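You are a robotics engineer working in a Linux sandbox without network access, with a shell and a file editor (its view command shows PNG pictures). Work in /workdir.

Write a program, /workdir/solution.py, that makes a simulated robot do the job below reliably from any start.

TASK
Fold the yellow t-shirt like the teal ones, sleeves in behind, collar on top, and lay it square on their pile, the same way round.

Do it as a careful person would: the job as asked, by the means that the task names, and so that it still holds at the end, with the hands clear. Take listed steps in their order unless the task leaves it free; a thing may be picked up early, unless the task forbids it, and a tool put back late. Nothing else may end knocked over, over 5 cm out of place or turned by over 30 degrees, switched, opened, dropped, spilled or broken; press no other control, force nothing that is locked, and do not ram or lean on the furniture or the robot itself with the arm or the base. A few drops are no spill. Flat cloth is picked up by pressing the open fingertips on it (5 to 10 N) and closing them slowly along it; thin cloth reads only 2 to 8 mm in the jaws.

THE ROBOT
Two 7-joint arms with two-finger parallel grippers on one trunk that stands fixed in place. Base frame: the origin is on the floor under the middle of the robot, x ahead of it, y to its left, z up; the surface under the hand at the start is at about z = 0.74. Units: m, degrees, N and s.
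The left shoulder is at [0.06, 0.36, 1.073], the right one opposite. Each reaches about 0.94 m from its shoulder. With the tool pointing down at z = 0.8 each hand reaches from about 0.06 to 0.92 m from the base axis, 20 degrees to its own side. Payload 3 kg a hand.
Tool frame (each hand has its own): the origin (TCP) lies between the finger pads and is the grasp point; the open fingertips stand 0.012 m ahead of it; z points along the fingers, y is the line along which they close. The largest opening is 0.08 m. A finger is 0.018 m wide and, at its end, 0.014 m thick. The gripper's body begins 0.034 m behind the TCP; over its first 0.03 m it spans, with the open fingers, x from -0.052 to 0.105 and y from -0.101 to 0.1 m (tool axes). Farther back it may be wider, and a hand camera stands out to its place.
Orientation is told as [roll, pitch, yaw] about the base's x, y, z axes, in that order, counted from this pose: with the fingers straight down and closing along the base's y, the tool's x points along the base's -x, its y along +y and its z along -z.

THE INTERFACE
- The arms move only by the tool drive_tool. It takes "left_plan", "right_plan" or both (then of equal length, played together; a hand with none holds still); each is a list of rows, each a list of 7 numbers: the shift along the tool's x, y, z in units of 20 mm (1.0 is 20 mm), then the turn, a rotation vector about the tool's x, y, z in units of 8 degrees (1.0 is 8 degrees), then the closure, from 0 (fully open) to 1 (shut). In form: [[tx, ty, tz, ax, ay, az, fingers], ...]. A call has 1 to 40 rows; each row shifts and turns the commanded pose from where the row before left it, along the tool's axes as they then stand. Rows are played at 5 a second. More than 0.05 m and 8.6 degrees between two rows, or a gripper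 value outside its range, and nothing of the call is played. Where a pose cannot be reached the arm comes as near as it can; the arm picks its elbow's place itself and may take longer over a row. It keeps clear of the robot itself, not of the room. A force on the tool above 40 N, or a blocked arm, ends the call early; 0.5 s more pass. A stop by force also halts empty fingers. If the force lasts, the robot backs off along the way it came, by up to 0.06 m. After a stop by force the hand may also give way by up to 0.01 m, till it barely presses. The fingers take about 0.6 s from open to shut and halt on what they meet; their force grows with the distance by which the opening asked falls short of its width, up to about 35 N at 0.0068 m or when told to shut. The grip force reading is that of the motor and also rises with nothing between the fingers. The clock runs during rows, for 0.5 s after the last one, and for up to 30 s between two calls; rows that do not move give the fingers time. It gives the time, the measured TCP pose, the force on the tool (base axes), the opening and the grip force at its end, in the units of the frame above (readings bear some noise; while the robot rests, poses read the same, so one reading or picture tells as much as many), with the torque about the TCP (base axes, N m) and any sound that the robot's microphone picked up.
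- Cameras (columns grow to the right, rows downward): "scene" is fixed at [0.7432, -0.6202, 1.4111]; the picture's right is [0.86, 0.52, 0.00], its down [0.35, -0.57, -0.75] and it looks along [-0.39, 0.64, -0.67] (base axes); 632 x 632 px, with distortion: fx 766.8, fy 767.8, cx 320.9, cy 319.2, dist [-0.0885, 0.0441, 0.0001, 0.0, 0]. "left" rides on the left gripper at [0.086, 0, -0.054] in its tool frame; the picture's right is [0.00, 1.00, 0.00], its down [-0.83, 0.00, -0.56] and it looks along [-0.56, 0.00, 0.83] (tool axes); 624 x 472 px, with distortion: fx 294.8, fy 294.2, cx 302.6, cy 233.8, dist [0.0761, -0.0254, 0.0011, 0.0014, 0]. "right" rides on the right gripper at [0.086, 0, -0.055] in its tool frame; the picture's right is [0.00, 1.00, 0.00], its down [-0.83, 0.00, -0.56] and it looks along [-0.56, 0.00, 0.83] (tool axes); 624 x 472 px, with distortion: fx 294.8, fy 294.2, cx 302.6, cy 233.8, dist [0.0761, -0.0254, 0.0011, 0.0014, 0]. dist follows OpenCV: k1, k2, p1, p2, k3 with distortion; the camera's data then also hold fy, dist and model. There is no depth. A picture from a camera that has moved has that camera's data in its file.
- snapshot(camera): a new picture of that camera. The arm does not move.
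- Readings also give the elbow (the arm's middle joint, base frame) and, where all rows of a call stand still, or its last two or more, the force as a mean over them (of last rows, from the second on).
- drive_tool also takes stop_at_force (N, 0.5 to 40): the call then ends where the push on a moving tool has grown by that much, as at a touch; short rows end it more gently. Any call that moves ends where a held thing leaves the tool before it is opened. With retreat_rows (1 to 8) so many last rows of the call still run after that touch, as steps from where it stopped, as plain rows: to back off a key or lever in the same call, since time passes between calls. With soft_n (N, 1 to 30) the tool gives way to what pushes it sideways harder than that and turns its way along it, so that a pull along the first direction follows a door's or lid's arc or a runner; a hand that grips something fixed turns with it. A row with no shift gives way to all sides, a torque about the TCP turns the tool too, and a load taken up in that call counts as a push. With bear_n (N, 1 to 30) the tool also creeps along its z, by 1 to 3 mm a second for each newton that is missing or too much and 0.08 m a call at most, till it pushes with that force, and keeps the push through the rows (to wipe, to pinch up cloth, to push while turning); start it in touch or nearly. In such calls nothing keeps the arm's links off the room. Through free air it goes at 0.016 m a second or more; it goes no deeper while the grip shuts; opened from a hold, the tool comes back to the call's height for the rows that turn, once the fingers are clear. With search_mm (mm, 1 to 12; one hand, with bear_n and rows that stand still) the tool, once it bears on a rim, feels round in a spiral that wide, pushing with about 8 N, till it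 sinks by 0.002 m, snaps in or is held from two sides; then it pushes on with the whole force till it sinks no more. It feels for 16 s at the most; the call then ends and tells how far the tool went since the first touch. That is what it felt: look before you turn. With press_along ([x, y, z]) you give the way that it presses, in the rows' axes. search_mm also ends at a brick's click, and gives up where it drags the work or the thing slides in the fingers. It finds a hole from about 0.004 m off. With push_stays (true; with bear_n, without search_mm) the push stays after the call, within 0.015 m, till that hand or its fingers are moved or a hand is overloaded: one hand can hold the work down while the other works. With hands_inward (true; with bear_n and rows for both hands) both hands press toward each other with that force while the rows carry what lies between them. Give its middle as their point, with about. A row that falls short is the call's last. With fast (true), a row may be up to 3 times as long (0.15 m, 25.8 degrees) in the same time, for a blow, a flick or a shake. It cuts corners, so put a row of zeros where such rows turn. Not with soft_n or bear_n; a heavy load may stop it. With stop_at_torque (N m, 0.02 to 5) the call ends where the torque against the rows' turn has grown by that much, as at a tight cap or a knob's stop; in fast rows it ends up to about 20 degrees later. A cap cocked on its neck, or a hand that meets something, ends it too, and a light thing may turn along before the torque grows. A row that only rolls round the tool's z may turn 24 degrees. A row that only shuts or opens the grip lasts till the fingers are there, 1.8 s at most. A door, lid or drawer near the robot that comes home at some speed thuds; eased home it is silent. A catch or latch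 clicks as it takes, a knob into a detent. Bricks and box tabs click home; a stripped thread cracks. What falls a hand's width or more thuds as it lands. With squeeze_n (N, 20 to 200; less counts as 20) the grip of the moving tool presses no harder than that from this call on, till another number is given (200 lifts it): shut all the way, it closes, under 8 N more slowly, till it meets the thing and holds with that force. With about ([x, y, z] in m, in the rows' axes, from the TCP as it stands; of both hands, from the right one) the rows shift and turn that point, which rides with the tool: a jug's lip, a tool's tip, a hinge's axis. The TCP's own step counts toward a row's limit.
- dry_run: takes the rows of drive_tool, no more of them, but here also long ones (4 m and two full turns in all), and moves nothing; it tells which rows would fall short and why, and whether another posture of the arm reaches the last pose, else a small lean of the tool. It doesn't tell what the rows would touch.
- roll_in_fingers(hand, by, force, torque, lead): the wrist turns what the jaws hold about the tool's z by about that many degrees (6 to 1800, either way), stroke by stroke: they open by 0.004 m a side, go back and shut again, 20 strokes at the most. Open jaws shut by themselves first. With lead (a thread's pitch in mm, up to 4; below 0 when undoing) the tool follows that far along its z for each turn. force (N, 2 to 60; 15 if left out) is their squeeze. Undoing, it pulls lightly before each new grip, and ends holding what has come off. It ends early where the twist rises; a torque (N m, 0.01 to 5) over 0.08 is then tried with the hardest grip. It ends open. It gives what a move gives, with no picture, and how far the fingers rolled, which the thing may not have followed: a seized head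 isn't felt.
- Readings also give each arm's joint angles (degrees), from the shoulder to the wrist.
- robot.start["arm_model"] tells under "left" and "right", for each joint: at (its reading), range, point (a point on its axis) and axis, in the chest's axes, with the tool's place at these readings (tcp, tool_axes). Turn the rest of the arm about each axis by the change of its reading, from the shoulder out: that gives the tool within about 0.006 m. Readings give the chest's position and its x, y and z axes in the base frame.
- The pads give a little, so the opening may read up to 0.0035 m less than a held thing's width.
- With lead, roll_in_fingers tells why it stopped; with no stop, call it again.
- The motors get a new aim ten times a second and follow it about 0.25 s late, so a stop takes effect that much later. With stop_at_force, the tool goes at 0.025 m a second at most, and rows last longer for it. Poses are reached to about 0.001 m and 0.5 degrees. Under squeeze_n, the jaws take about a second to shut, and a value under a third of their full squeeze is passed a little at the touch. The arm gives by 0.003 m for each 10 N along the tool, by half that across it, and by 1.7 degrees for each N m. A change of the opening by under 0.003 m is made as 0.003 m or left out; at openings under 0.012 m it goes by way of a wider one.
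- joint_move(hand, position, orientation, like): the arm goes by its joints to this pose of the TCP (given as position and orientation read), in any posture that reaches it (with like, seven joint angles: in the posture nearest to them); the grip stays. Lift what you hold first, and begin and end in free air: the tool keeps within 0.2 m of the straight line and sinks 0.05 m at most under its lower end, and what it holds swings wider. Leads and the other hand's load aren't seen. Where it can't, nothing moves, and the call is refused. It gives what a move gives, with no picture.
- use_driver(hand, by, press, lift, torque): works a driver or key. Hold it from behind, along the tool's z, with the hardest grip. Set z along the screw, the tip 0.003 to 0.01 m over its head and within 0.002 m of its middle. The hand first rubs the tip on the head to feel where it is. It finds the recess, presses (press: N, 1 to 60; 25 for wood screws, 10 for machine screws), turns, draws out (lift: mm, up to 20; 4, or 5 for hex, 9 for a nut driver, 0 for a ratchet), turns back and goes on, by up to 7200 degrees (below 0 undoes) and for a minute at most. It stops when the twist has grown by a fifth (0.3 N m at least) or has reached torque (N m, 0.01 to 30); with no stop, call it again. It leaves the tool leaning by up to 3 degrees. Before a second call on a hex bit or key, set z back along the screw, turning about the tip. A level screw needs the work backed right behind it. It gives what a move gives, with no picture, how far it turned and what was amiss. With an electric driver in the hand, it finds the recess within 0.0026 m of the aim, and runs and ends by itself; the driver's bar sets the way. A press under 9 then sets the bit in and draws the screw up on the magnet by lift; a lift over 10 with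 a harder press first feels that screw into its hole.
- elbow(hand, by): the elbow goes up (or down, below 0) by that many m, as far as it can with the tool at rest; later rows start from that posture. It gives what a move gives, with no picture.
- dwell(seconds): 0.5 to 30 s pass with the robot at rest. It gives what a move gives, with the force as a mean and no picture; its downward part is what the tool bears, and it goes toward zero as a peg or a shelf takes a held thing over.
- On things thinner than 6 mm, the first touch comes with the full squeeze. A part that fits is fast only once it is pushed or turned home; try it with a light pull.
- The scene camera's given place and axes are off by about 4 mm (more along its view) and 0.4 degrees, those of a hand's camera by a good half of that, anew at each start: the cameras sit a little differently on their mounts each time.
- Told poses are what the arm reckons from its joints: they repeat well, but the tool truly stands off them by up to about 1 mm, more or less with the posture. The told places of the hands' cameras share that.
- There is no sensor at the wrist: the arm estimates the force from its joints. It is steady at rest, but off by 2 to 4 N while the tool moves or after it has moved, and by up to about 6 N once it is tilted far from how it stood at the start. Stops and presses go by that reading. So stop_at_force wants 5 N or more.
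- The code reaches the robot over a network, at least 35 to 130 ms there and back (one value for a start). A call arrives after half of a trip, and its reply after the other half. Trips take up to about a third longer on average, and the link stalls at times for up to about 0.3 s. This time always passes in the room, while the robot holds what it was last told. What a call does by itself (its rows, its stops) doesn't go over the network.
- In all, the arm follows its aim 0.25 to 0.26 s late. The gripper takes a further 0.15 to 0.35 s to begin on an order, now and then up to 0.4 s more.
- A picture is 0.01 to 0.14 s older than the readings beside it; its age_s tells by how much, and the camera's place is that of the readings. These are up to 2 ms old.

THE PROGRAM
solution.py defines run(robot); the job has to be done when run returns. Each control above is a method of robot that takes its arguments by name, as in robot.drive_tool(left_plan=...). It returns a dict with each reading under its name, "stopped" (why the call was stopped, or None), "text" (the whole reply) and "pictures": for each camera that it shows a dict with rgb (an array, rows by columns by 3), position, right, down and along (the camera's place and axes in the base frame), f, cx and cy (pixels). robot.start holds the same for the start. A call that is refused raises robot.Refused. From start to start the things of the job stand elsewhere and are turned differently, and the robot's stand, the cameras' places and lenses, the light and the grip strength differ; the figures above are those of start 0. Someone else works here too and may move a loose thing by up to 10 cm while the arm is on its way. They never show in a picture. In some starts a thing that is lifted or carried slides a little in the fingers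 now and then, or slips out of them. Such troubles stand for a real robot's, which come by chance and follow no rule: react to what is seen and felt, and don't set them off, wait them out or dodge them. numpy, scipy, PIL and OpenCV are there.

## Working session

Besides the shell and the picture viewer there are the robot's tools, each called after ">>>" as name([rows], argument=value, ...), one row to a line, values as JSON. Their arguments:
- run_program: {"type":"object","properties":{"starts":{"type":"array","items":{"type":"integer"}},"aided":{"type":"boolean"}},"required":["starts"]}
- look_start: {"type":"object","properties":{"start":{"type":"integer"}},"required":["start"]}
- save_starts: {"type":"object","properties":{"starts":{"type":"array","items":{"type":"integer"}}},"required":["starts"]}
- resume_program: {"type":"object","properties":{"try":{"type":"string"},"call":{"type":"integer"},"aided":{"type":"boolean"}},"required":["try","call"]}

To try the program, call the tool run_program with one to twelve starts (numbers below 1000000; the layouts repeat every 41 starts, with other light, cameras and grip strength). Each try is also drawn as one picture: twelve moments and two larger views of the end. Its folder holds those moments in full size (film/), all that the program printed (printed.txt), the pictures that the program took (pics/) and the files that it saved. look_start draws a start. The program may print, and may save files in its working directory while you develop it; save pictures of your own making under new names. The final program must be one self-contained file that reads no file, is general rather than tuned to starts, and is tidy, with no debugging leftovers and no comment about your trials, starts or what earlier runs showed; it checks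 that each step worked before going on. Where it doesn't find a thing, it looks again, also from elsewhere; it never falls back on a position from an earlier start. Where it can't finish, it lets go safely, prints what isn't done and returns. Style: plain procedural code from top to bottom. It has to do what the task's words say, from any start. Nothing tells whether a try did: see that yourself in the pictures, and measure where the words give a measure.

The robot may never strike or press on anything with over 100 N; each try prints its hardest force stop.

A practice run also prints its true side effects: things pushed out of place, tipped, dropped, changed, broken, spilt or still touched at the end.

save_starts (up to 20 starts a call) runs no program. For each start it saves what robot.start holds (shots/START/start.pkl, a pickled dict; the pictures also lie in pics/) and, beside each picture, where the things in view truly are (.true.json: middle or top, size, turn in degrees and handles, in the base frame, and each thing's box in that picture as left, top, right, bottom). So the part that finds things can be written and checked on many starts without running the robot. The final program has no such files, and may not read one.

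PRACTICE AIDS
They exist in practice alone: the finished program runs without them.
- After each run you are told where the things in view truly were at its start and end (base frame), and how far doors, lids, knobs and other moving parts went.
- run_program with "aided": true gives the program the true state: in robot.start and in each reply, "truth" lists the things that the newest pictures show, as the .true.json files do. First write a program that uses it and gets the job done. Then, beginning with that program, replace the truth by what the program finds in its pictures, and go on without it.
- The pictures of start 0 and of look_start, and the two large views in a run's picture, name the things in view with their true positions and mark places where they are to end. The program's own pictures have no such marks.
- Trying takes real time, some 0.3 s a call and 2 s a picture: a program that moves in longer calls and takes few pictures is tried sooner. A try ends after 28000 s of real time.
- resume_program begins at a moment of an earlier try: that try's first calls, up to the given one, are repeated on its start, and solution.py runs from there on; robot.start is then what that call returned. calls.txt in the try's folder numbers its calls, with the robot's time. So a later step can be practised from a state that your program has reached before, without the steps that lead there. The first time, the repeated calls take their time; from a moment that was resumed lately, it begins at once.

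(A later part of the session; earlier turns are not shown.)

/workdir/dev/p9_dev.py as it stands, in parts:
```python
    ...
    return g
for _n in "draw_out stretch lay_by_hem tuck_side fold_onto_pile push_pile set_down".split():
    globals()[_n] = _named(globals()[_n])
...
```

```bash
cd /workdir && sed -i 's/"draw_out stretch lay_by_hem/"open_out pull_sleeves lay_by_hem/' dev/p9_dev.py && sh dev/build.sh && cat dev/mock.py && python3 dev/mock.py 1 006_start11/{survey,l0} 016_start28/{l01,l02,l03,l03,l04,l05} 2>&1 | tail -30; cat dev/stages.py dev/pick.py dev/mont.py
```

```text
import sys,os,pickle,numpy as np,time
from scipy.spatial.transform import Rotation as Rot
os.makedirs('/tmp/mock_start%s'%sys.argv[1],exist_ok=True); os.chdir('/tmp/mock_start%s'%sys.argv[1]); open('log.txt','w')
sys.path.insert(0,'/workdir'); import solution as S
R0=np.diag([-1.,1,-1])
class Robot:
    class Refused(Exception): pass
    def __init__(s,seq):
        s.p={'left':np.array([.48,.01,1.05]),'right':np.array([.5,-.39,1.05])}; s.R={h:R0 for h in s.p}; s.w={h:.08 for h in s.p}; s.t=0; s.seq=seq; s.k=-1
        s.start=s.read()
    def read(s):
        r={'time_s':s.t,'stopped':None,'text':'','pictures':{}}
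        for h in s.p: r.update({h+'_position':s.p[h].tolist(),h+'_orientation':Rot.from_matrix(s.R[h]@R0).as_euler('xyz',degrees=True).tolist(),h+'_width':s.w[h],h+'_wrist_force':[0,0,0],h+'_grip_force':0})
        return r
    def dry_run(s,**k): return {'text':'ok'}
    def dwell(s,**k): return s.read()
    def drive_tool(s,**k):
        m=3 if k.get('fast') else 1
        assert len({len(k[h+'_plan']) for h in s.p if h+'_plan' in k})==1
        for h in s.p:
            for r in k.get(h+'_plan',[]):
                n=len(k[h+'_plan']); assert n<=40
                assert all(type(x) in(int,float) for x in r),r
                assert np.linalg.norm(r[:3])*.02<=.05*m and np.linalg.norm(r[3:6])*8<=8.6*m and 0<=r[6]<=1,r
                s.p[h]=s.p[h]+s.R[h]@r[:3]*.02; s.R[h]=s.R[h]@Rot.from_rotvec(np.array(r[3:6])*8,degrees=True).as_matrix(); s.w[h]=max(.003,.08*(1-r[6]))
        s.t+=n*.2+.5; return s.read()
    def snapshot(s,camera):
        if camera=='scene': s.skip=2; return {}
        if getattr(s,'skip',0): s.skip-=1; return {}
        if camera=='left': s.k+=1; s.both=True
        pics=pickle.load(open(s.seq[min(s.k,len(s.seq)-1) if s.both else 0],'rb'))[0]
        if camera=='right': s.both=False
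        return {'pictures':{camera:pics[camera=='right']}}
t=time.time(); S.run(Robot(['/workdir/runs/'+a+'.pkl' for a in sys.argv[2:]])); print(open('log.txt').read(),time.time()-t)
71.8     3 l [0.741 0.228 0.818] [-0.  0. -0.] w35.0 F[0 0 0] r [ 0.741 -0.226  0.818] [ 0. -0.  0.] w35.0 F[0 0 0] 
73.5     6 fast l [0.478 0.17  1.17 ] [ 0. -8. -0.] w80.0 F[0 0 0] r [ 0.478 -0.17   1.17 ] [ 0. -8. -0.] w80.0 F[0 0 0] 
73.5 LOOK 3 []
73.5 strip [0.045 0.206 9.754 8.189] 0.3058
73.5 flat 0 [0.501 0.44  0.829 0.182 0.   ] [0.26  0.011]
73.5 flat 1 [0.403 0.287 0.55  0.201 5.277] [0.258 0.007]
73.5 area 0.1347 [ 0.673 -0.002] None ['open', 'hem', 'sleeves']
73.5 == tuck_side
75.6     8 fast l [0.802 0.061 0.761] [-4.  6. -0.] w45.0 F[0 0 0] r [0.449 0.085 0.761] [-4.  0.  0.] w45.0 F[0 0 0] 
79.5     17 bear_n l [0.802 0.061 0.761] [-4.  6. -0.] w3.0 F[0 0 0] r [0.449 0.085 0.761] [-4.  0.  0.] w3.0 F[0 0 0] 
84.0     20 l [0.806 0.061 0.767] [ -4.   5. -12.] w3.0 F[0 0 0] r [0.441 0.086 0.767] [ -4.  -1. -12.] w3.0 F[0 0 0] 
85.1     3 l [0.802 0.072 0.816] [ -4.   5. -12.] w35.0 F[0 0 0] r [0.442 0.096 0.816] [ -4.  -1. -12.] w35.0 F[0 0 0] 
86.2     3 r [ 0.433 -0.024  0.846] [ -4.  -1. -12.] w35.0 F[0 0 0] 
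88.1     7 fast l [0.478 0.17  1.17 ] [ 0. -8. -0.] w80.0 F[0 0 0] r [ 0.478 -0.17   1.17 ] [ 0. -8. -0.] w80.0 F[0 0 0] 
88.1 LOOK 4 []
88.1 strip [0.012 1.881 2.496 6.67 ] 0.2457
88.1 flat 0 [1.9   2.561 5.006 0.714 0.   ] [0.253 0.065]
88.1 flat 1 [0.217 0.259 0.333 0.165 0.612] [ 0.265 -0.004]
88.1 area 0.1058 [0.679 0.005] None ['open', 'hem', 'sleeves', 'tuck']
88.1 == tuck_side
90.2     8 fast r [ 0.798 -0.075  0.761] [-1.  3. -0.] w45.0 F[0 0 0] l [ 0.447 -0.07   0.761] [-1. -0. -0.] w45.0 F[0 0 0] 
94.1     17 bear_n r [ 0.798 -0.075  0.761] [-1.  3. -0.] w3.0 F[0 0 0] l [ 0.447 -0.07   0.761] [-1. -0. -0.] w3.0 F[0 0 0] 
98.4     19 l [ 0.439 -0.07   0.767] [-1.  0. 12.] w3.0 F[0 0 0] r [ 0.802 -0.075  0.767] [-1.  3. 12.] w3.0 F[0 0 0] 
99.5     3 l [ 0.439 -0.08   0.816] [-1.  0. 12.] w35.0 F[0 0 0] r [ 0.799 -0.085  0.816] [-1.  3. 12.] w35.0 F[0 0 0] 
100.6     3 l [0.44  0.04  0.846] [-1.  0. 12.] w35.0 F[0 0 0] 
102.5     7 fast l [0.478 0.17  1.17 ] [ 0. -8. -0.] w80.0 F[0 0 0] r [ 0.478 -0.17   1.17 ] [ 0. -8.  0.] w80.0 F[0 0 0] 
102.5 LOOK 5 []
102.5 strip [0.129 0.389 0.589 1.053] 0.175
102.5 END {'limit': 205, 'accept': True, 'slack': 1.6, 'pause': 6, 'turn': 1, 'shake': (0.07, 0), 'drop': 0.767, 'taut': 0.012, 'clear': 0.002}
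 5.489019870758057
import sys,glob,os,pickle
exec(open('/workdir/dev/p1_base.py').read())
# usage: stages.py run [starts] [looks a:b] [scale]
run=sys.argv[1]; ds=sorted(glob.glob(f'/workdir/runs/{run}_start*'),key=lambda s:int(s.split('start')[-1].split('_')[0]))
if len(sys.argv)>2 and sys.argv[2]!='all': ds=[d for d in ds if d.split('start')[-1].split('_')[0] in sys.argv[2].split(',')]
sl=slice(*[int(x) if x else None for x in (sys.argv[3] if len(sys.argv)>3 else ':').split(':')])
res=float(sys.argv[4]) if len(sys.argv)>4 else 0.003
cols=int(sys.argv[5]) if len(sys.argv)>5 else 10
tiles=[]
for d in ds:
    for f in sorted(glob.glob(d+'/l[0-9]*.pkl'))[sl]:
        pics,T,rm,did=pickle.load(open(f,'rb'))
        X,Y=np.meshgrid(rm['near']+np.arange(0.56,-0.02,-res),rm['middle']+np.arange(0.32,-0.26,-res),indexing='ij')
        im=cv2.remap(pics[0]['rgb'],*pixels_of(pics[0],X,Y,.746),cv2.INTER_CUBIC)
        if T:
            for p,c in zip(T['own_corners']+[T['neck']],[(255,0,0)]*2+[(0,0,255)]*2+[(0,160,0)]): cv2.circle(im,(int((Y[0,0]-p[1])/res),int((X[0,0]-p[0])/res)),2,c,-1)
        cv2.putText(im,d.split('start')[-1]+' '+f[-6:-4]+' '+did,(3,12),0,.42,(255,255,255)); tiles.append(im)
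while len(tiles)%cols: tiles.append(tiles[0]*0)
cv2.imwrite('/workdir/dev/o.png',np.vstack([np.hstack(tiles[i:i+cols]) for i in range(0,len(tiles),cols)])[:,:,::-1])
import sys,pickle
exec(open('/workdir/dev/p1_base.py').read())
# usage: pick.py res cols run:start:look ...
res=float(sys.argv[1]); cols=int(sys.argv[2]); tiles=[]
for a in sys.argv[3:]:
    r,s,l=a.split(':')
    pics,T,rm,did=pickle.load(open('/workdir/runs/%03d_start%s/l%02d.pkl'%(int(r),s,int(l)),'rb'))
    X,Y=np.meshgrid(rm['front']+np.arange(0.47,-0.06,-res),rm['middle']+np.arange(0.28,-0.28,-res),indexing='ij')
    p=min(pics,key=lambda p:(p['rgb'][...,0]>250).mean())
    im=cv2.remap(p['rgb'],*pixels_of(p,X,Y,.746),cv2.INTER_CUBIC)
    if T:
        for p,c in zip(T['own_corners']+[T['neck']],[(255,0,0)]*2+[(0,0,255)]*2+[(0,160,0)]): cv2.circle(im,(int((Y[0,0]-p[1])/res),int((X[0,0]-p[0])/res)),2,c,-1)
    cv2.putText(im,a+' '+did,(3,12),0,.42,(255,255,255)); tiles.append(im)
while len(tiles)%cols: tiles.append(tiles[0]*0)
cv2.imwrite('/workdir/dev/o.png',np.vstack([np.hstack(tiles[i:i+cols]) for i in range(0,len(tiles),cols)])[:,:,::-1])
import sys,cv2,numpy as np,os
out=sys.argv[1]; cols=int(sys.argv[2]); h=int(sys.argv[3]); fs=sys.argv[4:]
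ims=[]
for f in fs:
    im=cv2.imread(f); im=cv2.resize(im,(int(im.shape[1]*h/im.shape[0]),h),interpolation=cv2.INTER_AREA if h<im.shape[0] else cv2.INTER_CUBIC)
    cv2.putText(im,os.path.basename(f)[:-4],(4,14),0,.45,(255,255,255),1); ims.append(im)
w=max(i.shape[1] for i in ims)
ims=[np.pad(i,((0,0),(0,w-i.shape[1]),(0,0))) for i in ims]
while len(ims)%cols: ims.append(np.zeros_like(ims[0]))
cv2.imwrite(out,np.vstack([np.hstack(ims[i:i+cols]) for i in range(0,len(ims),cols)]))
```

>>> run_program(starts=[0,1,2,5,10,12,16,19,26,27,28,39], aided=true)

```text
start 0: the program ran to its end; ended at 248 s after 174 calls; force stops 0; side effects: none; picture: runs/017_start0/film.png
truly, at the start (base frame, m): yellow t-shirt middle [0.632, -0.176, 0.766], its own corners (two of the hem, then the upper outer ends) [[0.649, -0.185, 0.741], [0.623, -0.123, 0.741], [0.606, -0.084, 0.745], [0.688, -0.257, 0.741]], the middle of its top edge [0.647, -0.061, 0.741], 24% lying open; folded t-shirt middle [0.696, -0.6, 0.771], turned -63.0 degrees; folded t-shirt middle [0.703, -0.595, 0.75], turned -65.0 degrees
truly, at the end (base frame, m): yellow t-shirt middle [0.511, 0.005, 0.747], its own corners (two of the hem, then the upper outer ends) [[0.691, -0.151, 0.741], [0.705, 0.147, 0.747], [0.383, 0.233, 0.744], [0.394, -0.238, 0.745]], the middle of its top edge [0.363, 0.014, 0.742], 81% lying open
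LIMIT

start 1: the program ran to its end; ended at 207 s after 145 calls; force stops 0; side effects: child tee is still touched; picture: runs/017_start1/film.png
truly, at the start (base frame, m): yellow t-shirt middle [0.674, 0.009, 0.766], its own corners (two of the hem, then the upper outer ends) [[0.691, 0.002, 0.741], [0.661, 0.061, 0.741], [0.642, 0.099, 0.745], [0.735, -0.068, 0.741]], the middle of its top edge [0.682, 0.124, 0.741], 24% lying open; folded t-shirt middle [0.685, -0.34, 0.771], turned -89.0 degrees; folded t-shirt middle [0.695, -0.337, 0.75], turned -92.0 degrees
truly, at the end (base frame, m): yellow t-shirt middle [0.592, -0.001, 0.748], its own corners (two of the hem, then the upper outer ends) [[0.666, -0.004, 0.741], [0.477, -0.187, 0.751], [0.764, -0.147, 0.741], [0.491, 0.245, 0.751]], the middle of its top edge [0.699, 0.105, 0.742], 58% lying open; folded t-shirt middle [0.695, -0.337, 0.75], turned -92.0 degrees; folded t-shirt middle [0.685, -0.34, 0.771], turned -89.0 degrees
LIMIT

start 2: the program ran to its end; ended at 259 s after 173 calls; force stops 0; side effects: none; picture: runs/017_start2/film.png
truly, at the start (base frame, m): yellow t-shirt middle [0.578, -0.135, 0.766], its own corners (two of the hem, then the upper outer ends) [[0.597, -0.136, 0.741], [0.547, -0.092, 0.741], [0.515, -0.064, 0.745], [0.664, -0.185, 0.741]], the middle of its top edge [0.542, -0.026, 0.741], 24% lying open; folded t-shirt middle [0.591, -0.584, 0.771], turned -99.0 degrees; folded t-shirt middle [0.601, -0.588, 0.75], turned -101.0 degrees
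truly, at the end (base frame, m): yellow t-shirt middle [0.448, -0.031, 0.746], its own corners (two of the hem, then the upper outer ends) [[0.536, 0.006, 0.747], [0.348, 0.231, 0.742], [0.65, 0.072, 0.741], [0.376, -0.191, 0.774]], the middle of its top edge [0.551, -0.168, 0.742], 66% lying open
LIMIT

start 5: the program ran to its end; ended at 208 s after 147 calls; force stops 0; side effects: none; picture: runs/017_start5/film.png
truly, at the start (base frame, m): yellow t-shirt middle [0.516, -0.199, 0.766], its own corners (two of the hem, then the upper outer ends) [[0.531, -0.211, 0.741], [0.514, -0.146, 0.741], [0.503, -0.105, 0.745], [0.558, -0.288, 0.741]], the middle of its top edge [0.547, -0.089, 0.741], 24% lying open; folded t-shirt middle [0.452, -0.627, 0.771], turned -92.0 degrees; folded t-shirt middle [0.462, -0.626, 0.75], turned -94.0 degrees
truly, at the end (base frame, m): yellow t-shirt middle [0.416, 0.03, 0.751], its own corners (two of the hem, then the upper outer ends) [[0.544, -0.1, 0.742], [0.333, -0.205, 0.751], [0.533, 0.029, 0.745], [0.506, 0.157, 0.741]], the middle of its top edge [0.372, 0.199, 0.75], 53% lying open
LIMIT

start 10: the program ran to its end; ended at 246 s after 179 calls; force stops 1, the hardest at 40 N; side effects: child tee is still touched; picture: runs/017_start10/film.png
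truly, at the start (base frame, m): yellow t-shirt middle [0.688, 0.064, 0.766], its own corners (two of the hem, then the upper outer ends) [[0.706, 0.058, 0.741], [0.669, 0.114, 0.741], [0.646, 0.149, 0.745], [0.758, -0.007, 0.741]], the middle of its top edge [0.682, 0.178, 0.741], 24% lying open; folded t-shirt middle [0.742, -0.311, 0.771], turned -74.0 degrees; folded t-shirt middle [0.752, -0.3, 0.75], turned -76.0 degrees
truly, at the end (base frame, m): yellow t-shirt middle [0.547, 0.045, 0.746], its own corners (two of the hem, then the upper outer ends) [[0.651, 0.079, 0.762], [0.441, 0.292, 0.762], [0.739, 0.169, 0.745], [0.465, -0.133, 0.773]], the middle of its top edge [0.655, -0.078, 0.742], 62% lying open
LIMIT

start 12: the program ran to its end; ended at 213 s after 130 calls; force stops 0; side effects: child tee is still touched; picture: runs/017_start12/film.png
truly, at the start (base frame, m): yellow t-shirt middle [0.746, -0.176, 0.766], its own corners (two of the hem, then the upper outer ends) [[0.765, -0.18, 0.741], [0.723, -0.127, 0.741], [0.697, -0.094, 0.745], [0.822, -0.24, 0.741]], the middle of its top edge [0.731, -0.062, 0.741], 24% lying open; folded t-shirt middle [0.672, -0.52, 0.771], turned -72.0 degrees; folded t-shirt middle [0.681, -0.509, 0.75], turned -75.0 degrees
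truly, at the end (base frame, m): yellow t-shirt middle [0.577, -0.042, 0.759], its own corners (two of the hem, then the upper outer ends) [[0.572, 0.055, 0.741], [0.602, -0.005, 0.75], [0.586, -0.309, 0.802], [0.662, 0.162, 0.744]], the middle of its top edge [0.612, -0.082, 0.742], 41% lying open
LIMIT

start 16: the program ran to its end; ended at 253 s after 178 calls; force stops 0; side effects: child tee is still touched; picture: runs/017_start16/film.png
truly, at the start (base frame, m): yellow t-shirt middle [0.485, 0.008, 0.766], its own corners (two of the hem, then the upper outer ends) [[0.499, -0.006, 0.741], [0.491, 0.061, 0.741], [0.485, 0.103, 0.745], [0.516, -0.086, 0.741]], the middle of its top edge [0.531, 0.113, 0.741], 24% lying open; folded t-shirt middle [0.575, -0.344, 0.771], turned -79.0 degrees; folded t-shirt middle [0.586, -0.332, 0.75], turned -81.0 degrees
truly, at the end (base frame, m): yellow t-shirt middle [0.458, 0.03, 0.747], its own corners (two of the hem, then the upper outer ends) [[0.557, 0.064, 0.757], [0.36, 0.283, 0.757], [0.653, 0.15, 0.741], [0.365, -0.163, 0.775]], the middle of its top edge [0.568, -0.098, 0.742], 64% lying open
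LIMIT

start 19: the program ran to its end; ended at 258 s after 192 calls; force stops 1, the hardest at 40 N; side effects: tee pile was pushed out of place; child tee is still touched; picture: runs/017_start19/film.png
truly, at the start (base frame, m): yellow t-shirt middle [0.584, -0.199, 0.766], its own corners (two of the hem, then the upper outer ends) [[0.602, -0.203, 0.741], [0.56, -0.151, 0.741], [0.533, -0.118, 0.745], [0.66, -0.262, 0.741]], the middle of its top edge [0.567, -0.085, 0.741], 24% lying open; folded t-shirt middle [0.545, -0.658, 0.771], turned -117.0 degrees; folded t-shirt middle [0.553, -0.654, 0.75], turned -120.0 degrees
truly, at the end (base frame, m): yellow t-shirt middle [0.47, -0.04, 0.762], its own corners (two of the hem, then the upper outer ends) [[0.407, 0.086, 0.742], [0.496, -0.061, 0.741], [0.484, -0.311, 0.804], [0.516, 0.167, 0.743]], the middle of its top edge [0.553, -0.075, 0.742], 36% lying open
LIMIT

start 26: the program ran to its end; ended at 212 s after 117 calls; force stops 0; side effects: child tee is still touched; picture: runs/017_start26/film.png
truly, at the start (base frame, m): yellow t-shirt middle [0.574, -0.169, 0.766], its own corners (two of the hem, then the upper outer ends) [[0.593, -0.173, 0.741], [0.551, -0.12, 0.741], [0.525, -0.088, 0.745], [0.65, -0.233, 0.741]], the middle of its top edge [0.559, -0.055, 0.741], 24% lying open; folded t-shirt middle [0.439, -0.517, 0.771], turned -56.0 degrees; folded t-shirt middle [0.444, -0.512, 0.75], turned -59.0 degrees
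truly, at the end (base frame, m): yellow t-shirt middle [0.444, -0.07, 0.753], its own corners (two of the hem, then the upper outer ends) [[0.439, 0.169, 0.748], [0.51, -0.02, 0.746], [0.439, -0.269, 0.806], [0.465, 0.086, 0.752]], the middle of its top edge [0.532, -0.134, 0.742], 46% lying open; folded t-shirt middle [0.444, -0.512, 0.75], turned -59.0 degrees; folded t-shirt middle [0.439, -0.517, 0.771], turned -56.0 degrees
LIMIT

start 27: the program ran to its end; ended at 261 s after 199 calls; force stops 1, the hardest at 40 N; side effects: tee pile was pushed out of place; child tee is still touched; picture: runs/017_start27/film.png
truly, at the start (base frame, m): yellow t-shirt middle [0.677, -0.015, 0.766], its own corners (two of the hem, then the upper outer ends) [[0.692, -0.027, 0.741], [0.675, 0.038, 0.741], [0.663, 0.079, 0.745], [0.721, -0.104, 0.741]], the middle of its top edge [0.707, 0.096, 0.741], 24% lying open; folded t-shirt middle [0.724, -0.351, 0.771], turned -111.0 degrees; folded t-shirt middle [0.734, -0.348, 0.75], turned -113.0 degrees
truly, at the end (base frame, m): yellow t-shirt middle [0.713, 0.039, 0.747], its own corners (two of the hem, then the upper outer ends) [[0.51, 0.158, 0.744], [0.516, -0.092, 0.755], [0.81, -0.194, 0.746], [0.809, 0.264, 0.749]], the middle of its top edge [0.87, 0.04, 0.742], 85% lying open; folded t-shirt middle [0.67, -0.338, 0.75], turned -106.0 degrees; folded t-shirt middle [0.661, -0.337, 0.771], turned -104.0 degrees
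LIMIT

start 28: the program ran to its end; ended at 208 s after 122 calls; force stops 0; side effects: child tee is still touched; picture: runs/017_start28/film.png
truly, at the start (base frame, m): yellow t-shirt middle [0.709, -0.185, 0.766], its own corners (two of the hem, then the upper outer ends) [[0.728, -0.184, 0.741], [0.673, -0.146, 0.741], [0.639, -0.122, 0.745], [0.8, -0.226, 0.741]], the middle of its top edge [0.662, -0.08, 0.741], 24% lying open; folded t-shirt middle [0.585, -0.573, 0.771], turned -116.0 degrees; folded t-shirt middle [0.594, -0.569, 0.75], turned -118.0 degrees
truly, at the end (base frame, m): yellow t-shirt middle [0.568, -0.007, 0.747], its own corners (two of the hem, then the upper outer ends) [[0.641, -0.059, 0.748], [0.479, -0.246, 0.758], [0.756, -0.133, 0.749], [0.45, 0.232, 0.744]], the middle of its top edge [0.68, 0.113, 0.742], 66% lying open
LIMIT

start 39: the program ran to its end; ended at 213 s after 147 calls; force stops 0; side effects: child tee is still touched; picture: runs/017_start39/film.png
truly, at the start (base frame, m): yellow t-shirt middle [0.709, -0.059, 0.766], its own corners (two of the hem, then the upper outer ends) [[0.725, -0.069, 0.741], [0.703, -0.006, 0.741], [0.69, 0.034, 0.745], [0.758, -0.145, 0.741]], the middle of its top edge [0.733, 0.053, 0.741], 24% lying open; folded t-shirt middle [0.798, -0.442, 0.771], turned -78.0 degrees; folded t-shirt middle [0.809, -0.43, 0.75], turned -80.0 degrees
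truly, at the end (base frame, m): yellow t-shirt middle [0.58, -0.086, 0.757], its own corners (two of the hem, then the upper outer ends) [[0.6, 0.133, 0.75], [0.639, 0.079, 0.742], [0.612, -0.092, 0.76], [0.53, 0.003, 0.779]], the middle of its top edge [0.607, -0.22, 0.792], 32% lying open; folded t-shirt middle [0.798, -0.442, 0.771], turned -78.0 degrees; folded t-shirt middle [0.809, -0.43, 0.75], turned -80.0 degrees
LIMIT
```

```bash
cd /workdir; for s in 0 1 2 5 10 12 16 19 26 27 28 39; do echo "--- $s"; grep -E "==|trouble|PUSH" runs/017_start$s/log.txt | cut -c1-90 | tr '\n' ';' | sed 's/== //g'; echo; done; python3 dev/stages.py 017 0,1,2,5,10,12 0:7 0.0028 7
```

```text
--- 0
5.1 push_pile;12.6 PUSHTEST 16;12.6 push_pile;23.8 push_pile;30.6 PUSHTEST 20;30.6 push_pile;47.4 open_out;95.7 open_out;143.3 lay_by_hem;148.7 trouble a hand fell short;148.7 set_down;155.4 lay_by_hem;182.4 pull_sleeves;198.9 open_out;246.8 open_out;
--- 1
7.9 open_out;54.5 lay_by_hem;81.5 pull_sleeves;97.4 lay_by_hem;123.8 pull_sleeves;138.9 open_out;195.7 open_out;
--- 2
5.2 push_pile;16.4 PUSHTEST 12;16.4 push_pile;29.6 push_pile;39.7 PUSHTEST 20;39.7 push_pile;58.8 open_out;111.6 open_out;160.5 open_out;210.4 open_out;255.4 open_out;
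--- 5
8.1 open_out;55.5 lay_by_hem;80.2 pull_sleeves;97.1 lay_by_hem;121.2 pull_sleeves;137.5 open_out;147.7 trouble stopped in row 13 (right hand): the held thing left the tool; the commanded ;147.7 set_down;153.6 open_out;204.3 open_out;
--- 10
5.0 push_pile;11.6 PUSHTEST 16;11.6 push_pile;18.3 PUSHFAIL 16 stopped in row 2 (right hand): the force on the tool passed its limit at ;18.3 set_down;22.8 push_pile;29.4 PUSHTEST 20;29.4 push_pile;43.8 open_out;94.9 lay_by_hem;124.6 pull_sleeves;140.2 open_out;189.1 open_out;233.6 open_out;
--- 12
8.5 open_out;59.4 open_out;113.4 lay_by_hem;139.1 open_out;191.6 open_out;
--- 16
4.1 push_pile;13.2 PUSHTEST 12;13.2 push_pile;24.6 push_pile;35.1 PUSHTEST 20;35.1 push_pile;51.5 open_out;96.2 open_out;148.6 open_out;196.4 open_out;246.6 open_out;
--- 19
4.6 push_pile;15.6 PUSHTEST 12;15.6 push_pile;29.1 push_pile;38.6 PUSHTEST 20;38.6 push_pile;47.1 PUSHFAIL 20 stopped in row 4 (right hand): the force on the tool passed its limit at ;47.1 set_down;55.5 open_out;102.5 lay_by_hem;131.7 pull_sleeves;147.7 lay_by_hem;177.0 pull_sleeves;192.4 open_out;237.9 open_out;
--- 26
7.1 open_out;46.7 trouble stopped in row 2 (right hand): the held thing left the tool; the commanded po;46.7 set_down;65.0 open_out;123.5 open_out;171.1 open_out;
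--- 27
4.7 push_pile;16.7 PUSHTEST 12;16.7 push_pile;29.0 push_pile;39.7 PUSHTEST 20;39.7 push_pile;48.5 PUSHFAIL 20 stopped in row 4 (right hand): the force on the tool passed its limit at ;48.5 set_down;57.9 open_out;104.7 lay_by_hem;104.7 trouble the cloth lies out of the right hand's reach;104.7 set_down;109.6 lay_by_hem;109.6 trouble the cloth lies out of the right hand's reach;109.6 set_down;114.5 lay_by_hem;114.5 trouble the cloth lies out of the right hand's reach;114.5 set_down;119.7 open_out;170.2 open_out;216.1 lay_by_hem;240.6 pull_sleeves;256.6 lay_by_hem;
--- 28
9.0 open_out;64.8 open_out;120.7 lay_by_hem;149.1 open_out;192.2 open_out;
--- 39
8.9 open_out;57.0 lay_by_hem;85.4 pull_sleeves;100.5 lay_by_hem;126.0 pull_sleeves;141.2 open_out;189.0 open_out;
```

View /workdir/dev/o.png

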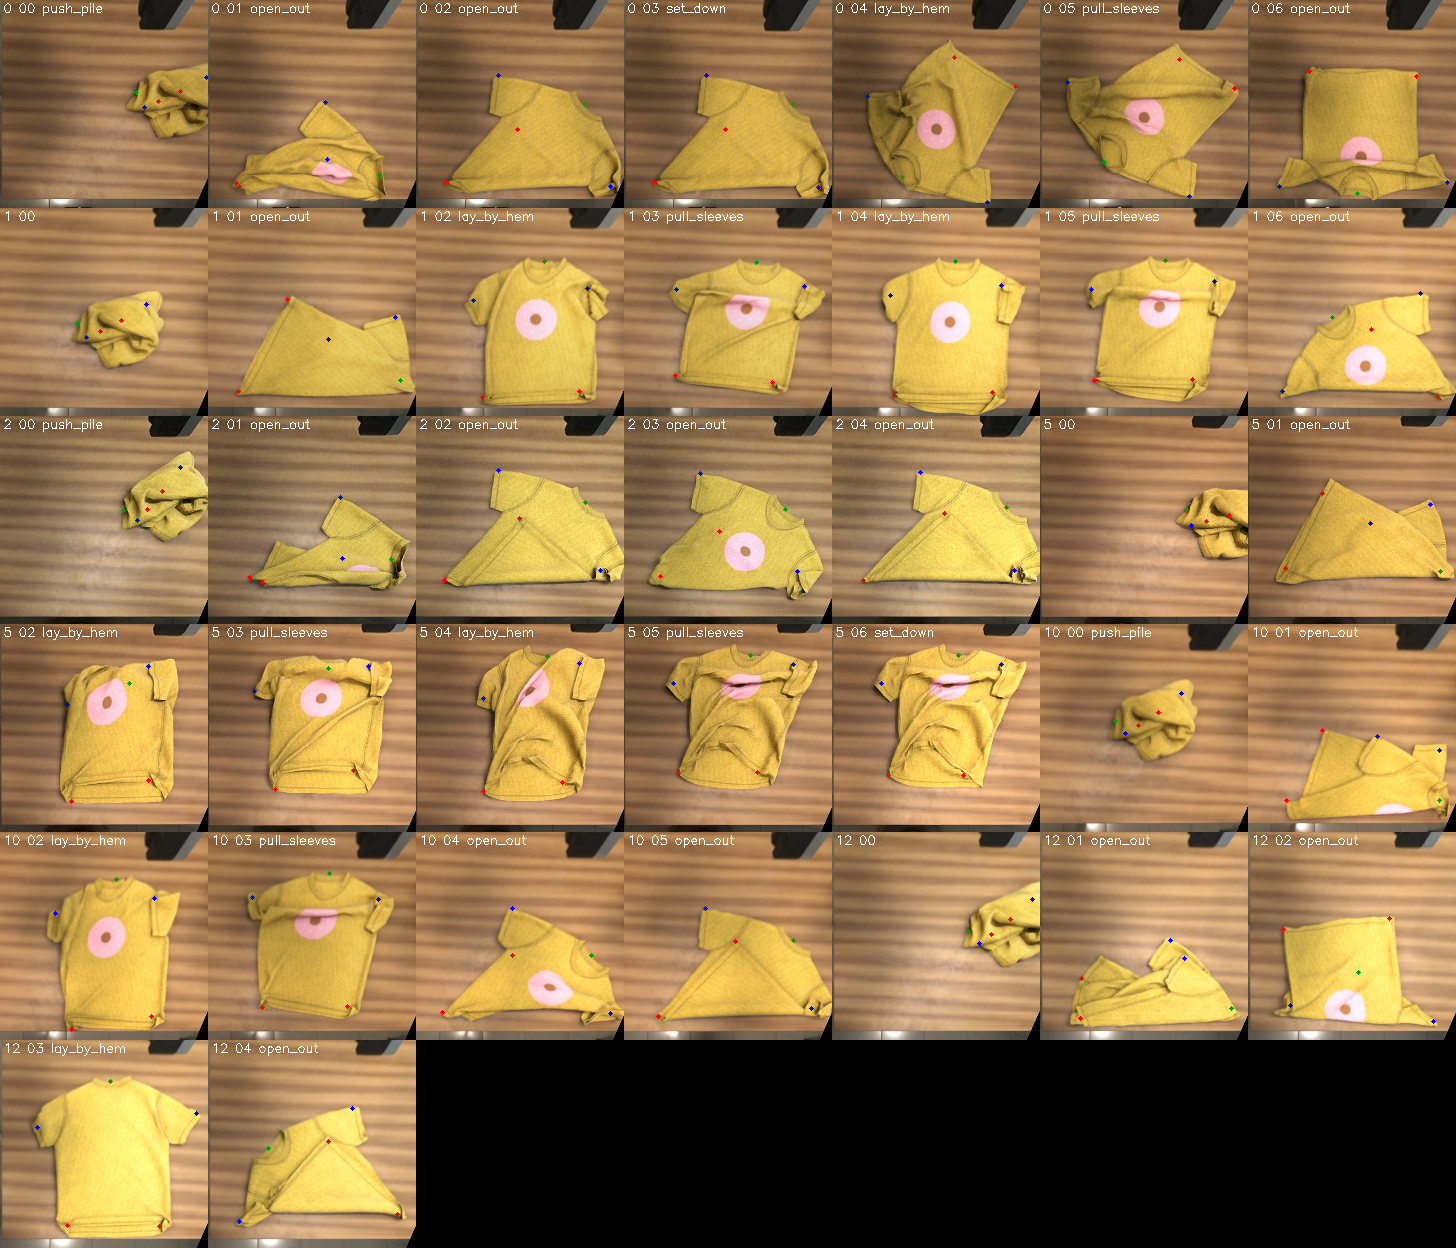

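```bash
cd /workdir && python3 dev/stages.py 017 16,19,26,27,28,39 0:9 0.0032 8 && cp dev/o.png dev/o2.png && python3 dev/stages.py 016 all 1:5 0.0036 8
```

```text
(no output)
```

View /workdir/dev/o2.png

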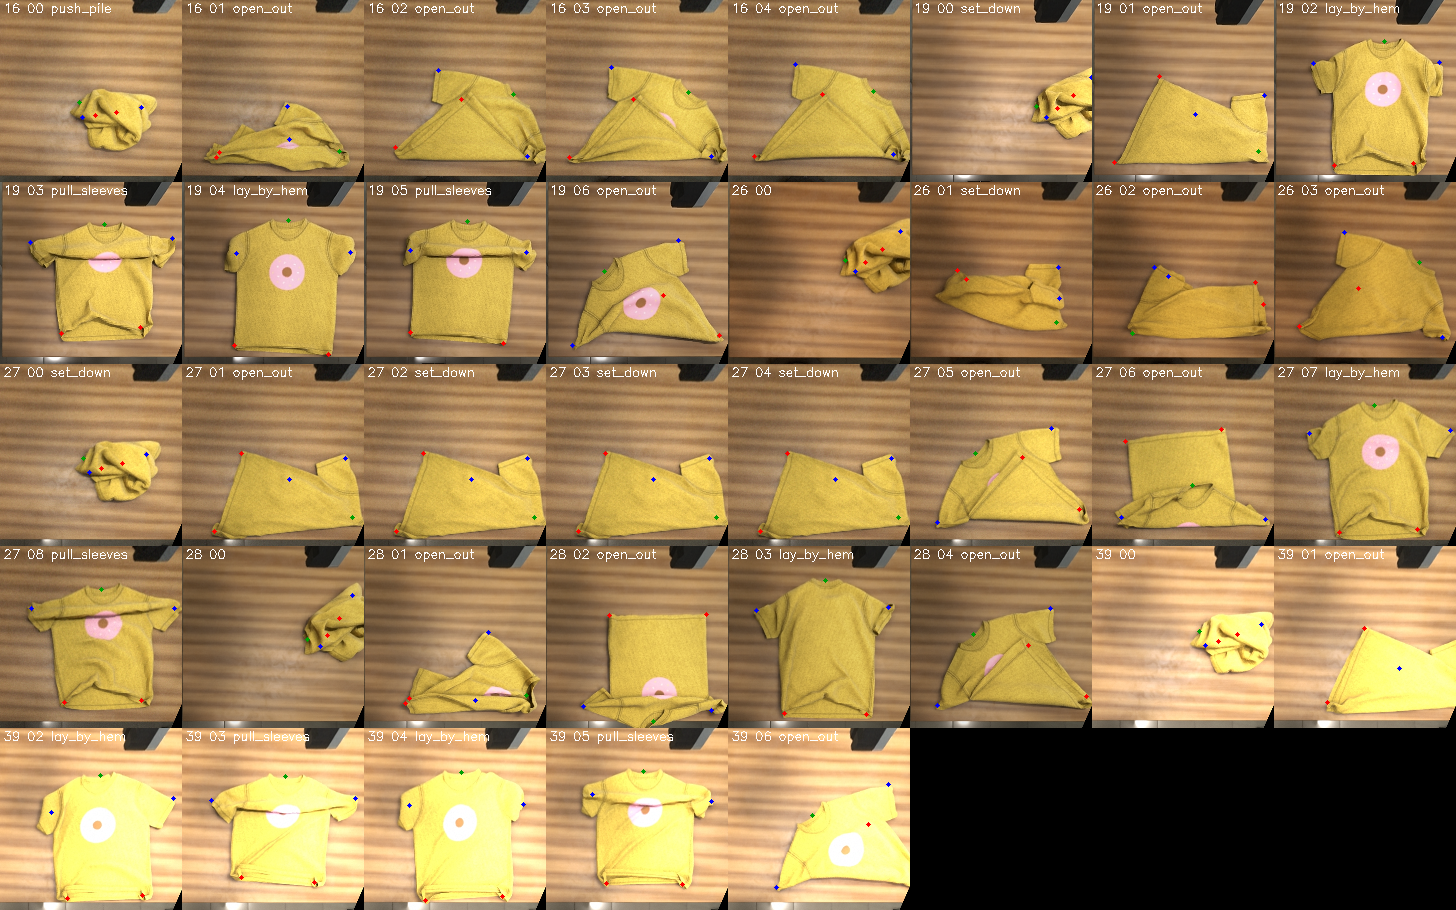

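View /workdir/dev/o.png

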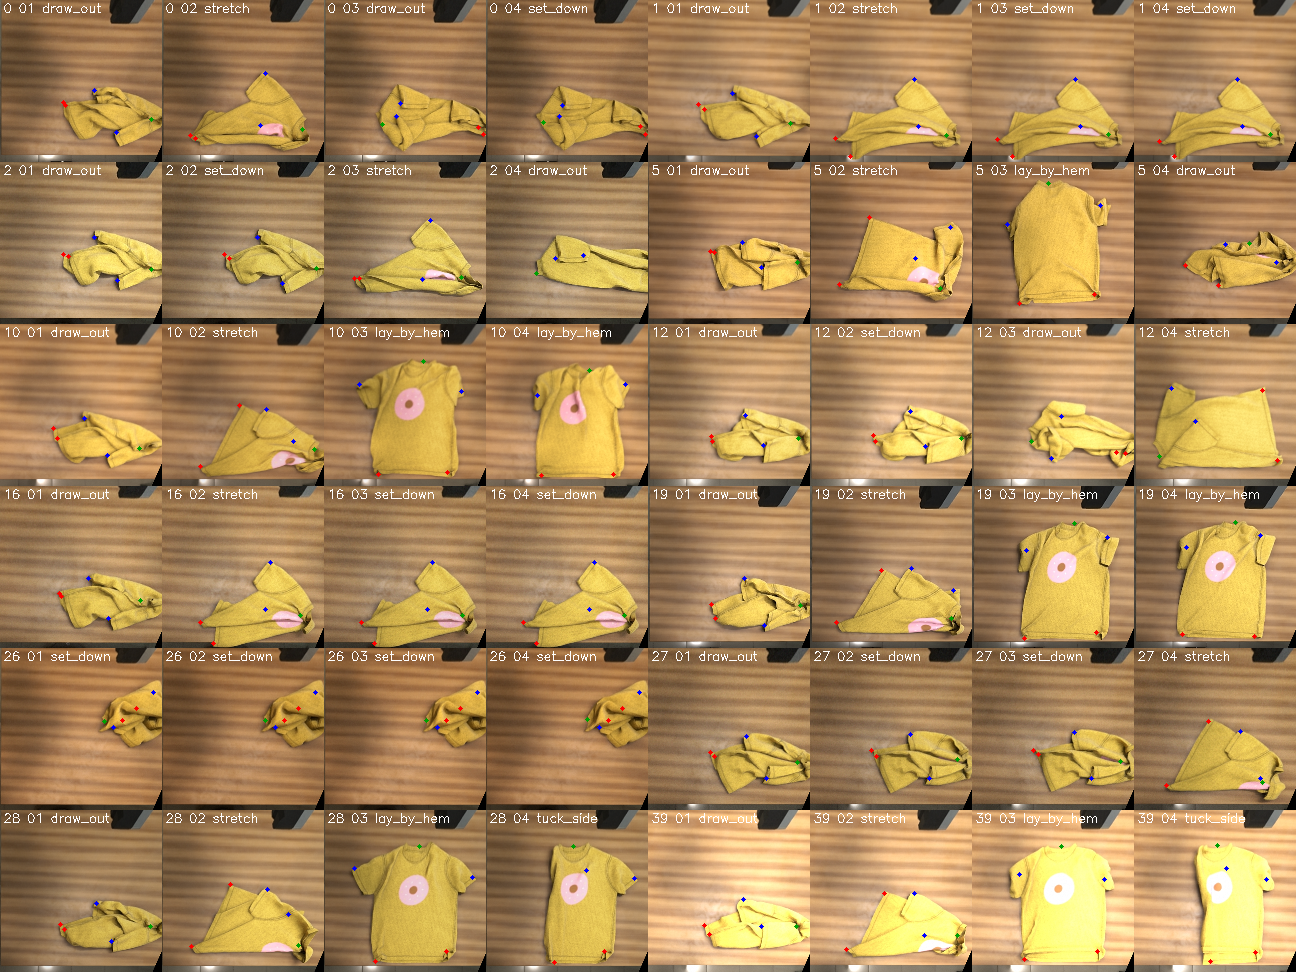

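```bash
cd /workdir && python3 dev/pick.py 0.0015 4 17:1:2 17:1:4 17:5:2 17:10:2 17:19:2 17:19:4 17:39:2 17:39:4 17:12:3 17:27:7 17:28:3 17:0:6; which gcc g++ cc clang; python3 -c "import mujoco" ; python3 -c "import numba"; nproc; ls runs/017_start1/pics | head -40
```

```text
2
000_left.json
000_left.png
000_right.json
000_right.png
000_scene.json
000_scene.png
003_left.json
003_left.png
004_right.json
004_right.png
008_right.json
008_right.png
011_left.json
011_left.png
012_right.json
012_right.png
030_left.json
030_left.png
047_left.json
047_left.png
048_right.json
048_right.png
061_scene.json
061_scene.png
062_left.json
062_left.png
063_right.json
063_right.png
070_left.json
070_left.png
071_right.json
071_right.png
087_left.json
087_left.png
088_right.json
088_right.png
100_scene.json
100_scene.png
101_left.json
101_left.pngwhich: no gcc in (/usr/local/sbin:/usr/local/bin:/usr/sbin:/usr/bin:/sbin:/bin)
which: no g++ in (/usr/local/sbin:/usr/local/bin:/usr/sbin:/usr/bin:/sbin:/bin)
which: no cc in (/usr/local/sbin:/usr/local/bin:/usr/sbin:/usr/bin:/sbin:/bin)
which: no clang in (/usr/local/sbin:/usr/local/bin:/usr/sbin:/usr/bin:/sbin:/bin)
Traceback (most recent call last):
  File "<string>", line 1, in <module>
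    import numba
ModuleNotFoundError: No module named 'numba'
```

View /workdir/dev/o.png

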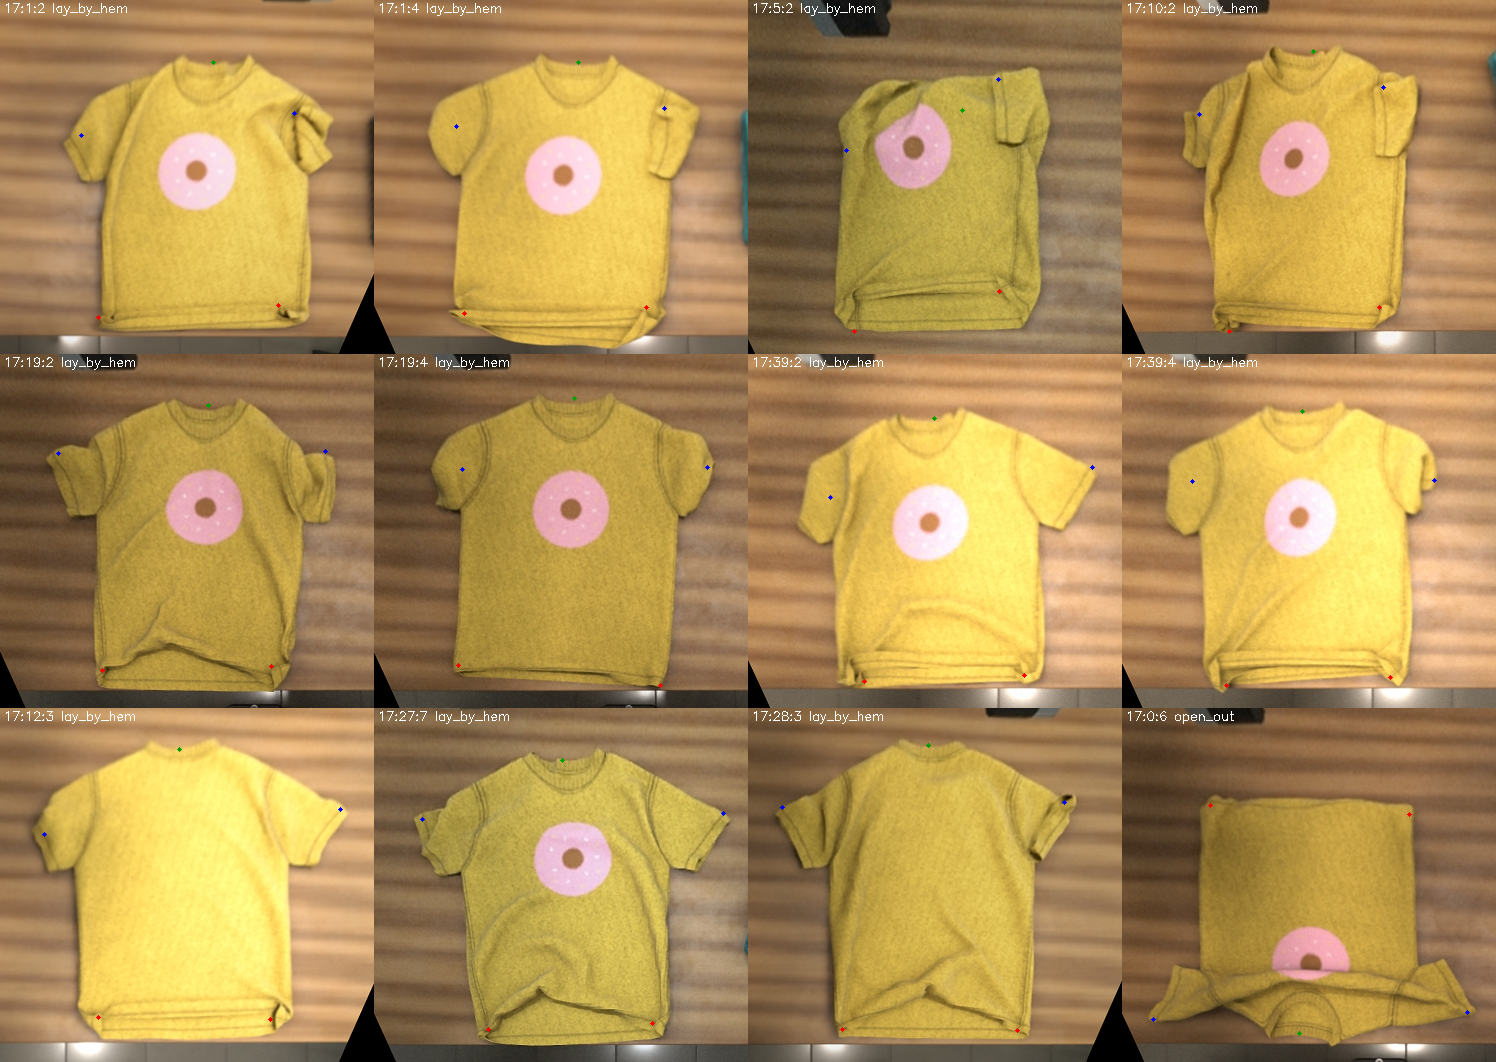

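```bash
cd /workdir && for s in 10 19 27; do echo "--- $s"; grep -B4 -A1 PUSHFAIL runs/017_start$s/log.txt | cut -c1-330; done; echo; grep -A6 "PUSHTEST" runs/017_start{2,19}/log.txt -h | cut -c1-150; python3 dev/stages.py 014 all 2:7 0.004 10
```

```text
--- 10
11.6 == push_pile
13.7     6 fast r [ 0.702 -0.181  0.829] [107.   4. -15.] w80.0 F[1. 2. 0.] 
17.2     2 stop_at_force r [ 0.703 -0.183  0.754] [106.   4. -15.] w79.4 F[-3.  0.  5.] 
18.3     2 r [ 0.71  -0.199  0.754] [106.   4. -15.] w80.0 F[1. 1. 1.] stopped in row 2 (right hand): the force on the tool passed its limit at 40 N (the readings are from after the stop); the commanded pose is now the measured one
18.3 PUSHFAIL 16 stopped in row 2 (right hand): the force on the tool passed its limit at 40 N (the readings are from after the stop); the commanded pose is now the measured one
18.3 == set_down
--- 19
38.6 == push_pile
42.1     4 fast r [ 0.327 -0.575  0.829] [-21.   9.   1.] w79.9 F[-0. -1.  1.] 
45.7     2 stop_at_force r [ 0.33  -0.576  0.757] [-21.  18.  -7.] w79.9 F[ 1. -1.  2.] 
47.1     6 r [ 0.372 -0.592  0.756] [-21.  18.  -7.] w79.9 F[-1. -1.  0.] stopped in row 4 (right hand): the force on the tool passed its limit at 40 N (the readings are from after the stop); the commanded pose is now the measured one
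47.1 PUSHFAIL 20 stopped in row 4 (right hand): the force on the tool passed its limit at 40 N (the readings are from after the stop); the commanded pose is now the measured one
47.1 == set_down
--- 27
39.7 == push_pile
42.7     4 fast r [ 0.507 -0.299  0.827] [-15.  19.  -5.] w80.0 F[1. 2. 1.] 
47.0     2 stop_at_force r [ 0.507 -0.299  0.757] [-15.  19.  -5.] w80.0 F[ 1.  2. -0.] 
48.5     6 r [ 0.545 -0.307  0.757] [-15.  19.  -5.] w80.0 F[1. 0. 0.] stopped in row 4 (right hand): the force on the tool passed its limit at 40 N (the readings are from after the stop); the commanded pose is now the measured one
48.5 PUSHFAIL 20 stopped in row 4 (right hand): the force on the tool passed its limit at 40 N (the readings are from after the stop); the commanded pose is now the measured one
48.5 == set_down

16.4 PUSHTEST 12
16.4 == push_pile
20.2     4 fast r [ 0.362 -0.567  0.827] [-6. 12. -1.] w80.0 F[ 2. -0. -1.] 
23.7     2 stop_at_force r [ 0.363 -0.566  0.755] [-6. 12. -1.] w80.0 F[ 0. -2.  1.] 
25.6     6 r [ 0.465 -0.574  0.756] [-6. 12. -1.] w80.0 F[ 0. -1. -0.] 
27.4     4 r [ 0.43  -0.572  0.855] [-5. 12. -1.] w80.0 F[ 1. -1. -2.] 
29.6     4 fast l [0.38  0.5   1.121] [-0.  0.  0.] w80.0 F[0. 0. 1.] r [ 0.649 -0.593  1.022] [ -6. -18.   2.] w80.0 F[ 1. -1. -1.] 
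--
39.7 PUSHTEST 20
39.7 == push_pile
42.3     4 fast r [ 0.356 -0.584  0.827] [-1. 20. -0.] w80.0 F[ 0. -2. -1.] 
45.9     2 stop_at_force r [ 0.357 -0.584  0.756] [-1. 20. -1.] w80.0 F[ 1. -2.  0.] 
47.8     6 r [ 0.464 -0.585  0.756] [-2. 20. -0.] w80.0 F[-0. -0. -2.] 
49.3     4 r [ 0.429 -0.584  0.856] [-1. 20. -1.] w80.0 F[ 2. -2. -1.] 
53.0     4 fast l [0.38 0.5  1.12] [0. 0. 0.] w80.0 F[1. 1. 1.] r [ 0.65  -0.587  1.022] [ -1. -18.   0.] w80.0 F[ 1.  0. -2.] 
--
15.6 PUSHTEST 12
15.6 == push_pile
19.9     4 fast r [ 0.339 -0.569  0.825] [-24.   9.  -3.] w79.9 F[-0. -1.  2.] 
23.3     2 stop_at_force r [ 0.34  -0.567  0.756] [-24.  11.  -5.] w79.9 F[ 2. -0.  1.] 
25.2     6 r [ 0.43  -0.605  0.755] [-24.  11.  -5.] w79.9 F[-1. -2. -0.] 
26.7     4 r [ 0.399 -0.593  0.856] [-24.  11.  -5.] w79.9 F[ 0. -3. -1.] 
29.1     4 fast l [0.38  0.499 1.121] [-0.  0. -0.] w79.9 F[2. 1. 1.] r [ 0.603 -0.682  1.021] [-24. -16.   7.] w79.9 F[-1.  2.  0.] 
--
38.6 PUSHTEST 20
38.6 == push_pile
42.1     4 fast r [ 0.327 -0.575  0.829] [-21.   9.   1.] w79.9 F[-0. -1.  1.] 
45.7     2 stop_at_force r [ 0.33  -0.576  0.757] [-21.  18.  -7.] w79.9 F[ 1. -1.  2.] 
47.1     6 r [ 0.372 -0.592  0.756] [-21.  18.  -7.] w79.9 F[-1. -1.  0.] stopped in row 4 (right hand): the force on the tool passed its limit at 40 
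47.1 PUSHFAIL 20 stopped in row 4 (right hand): the force on the tool passed its limit at 40 N (the readings are from after the stop); the commanded p
47.1 == set_downTraceback (most recent call last):
  File "/workdir/dev/stages.py", line 19, in <module>
    cv2.imwrite('/workdir/dev/o.png',np.vstack([np.hstack(tiles[i:i+cols]) for i in range(0,len(tiles),cols)])[:,:,::-1])
                                     ~~~~~~~~~^^^^^^^^^^^^^^^^^^^^^^^^^^^^^^^^^^^^^^^^^^^^^^^^^^^^^^^^^^^^^^^^
    return _nx.concatenate(arrs, 0, dtype=dtype, casting=casting)
           ~~~~~~~~~~~~~~~^^^^^^^^^^^^^^^^^^^^^^^^^^^^^^^^^^^^^^^
ValueError: need at least one array to concatenate
```

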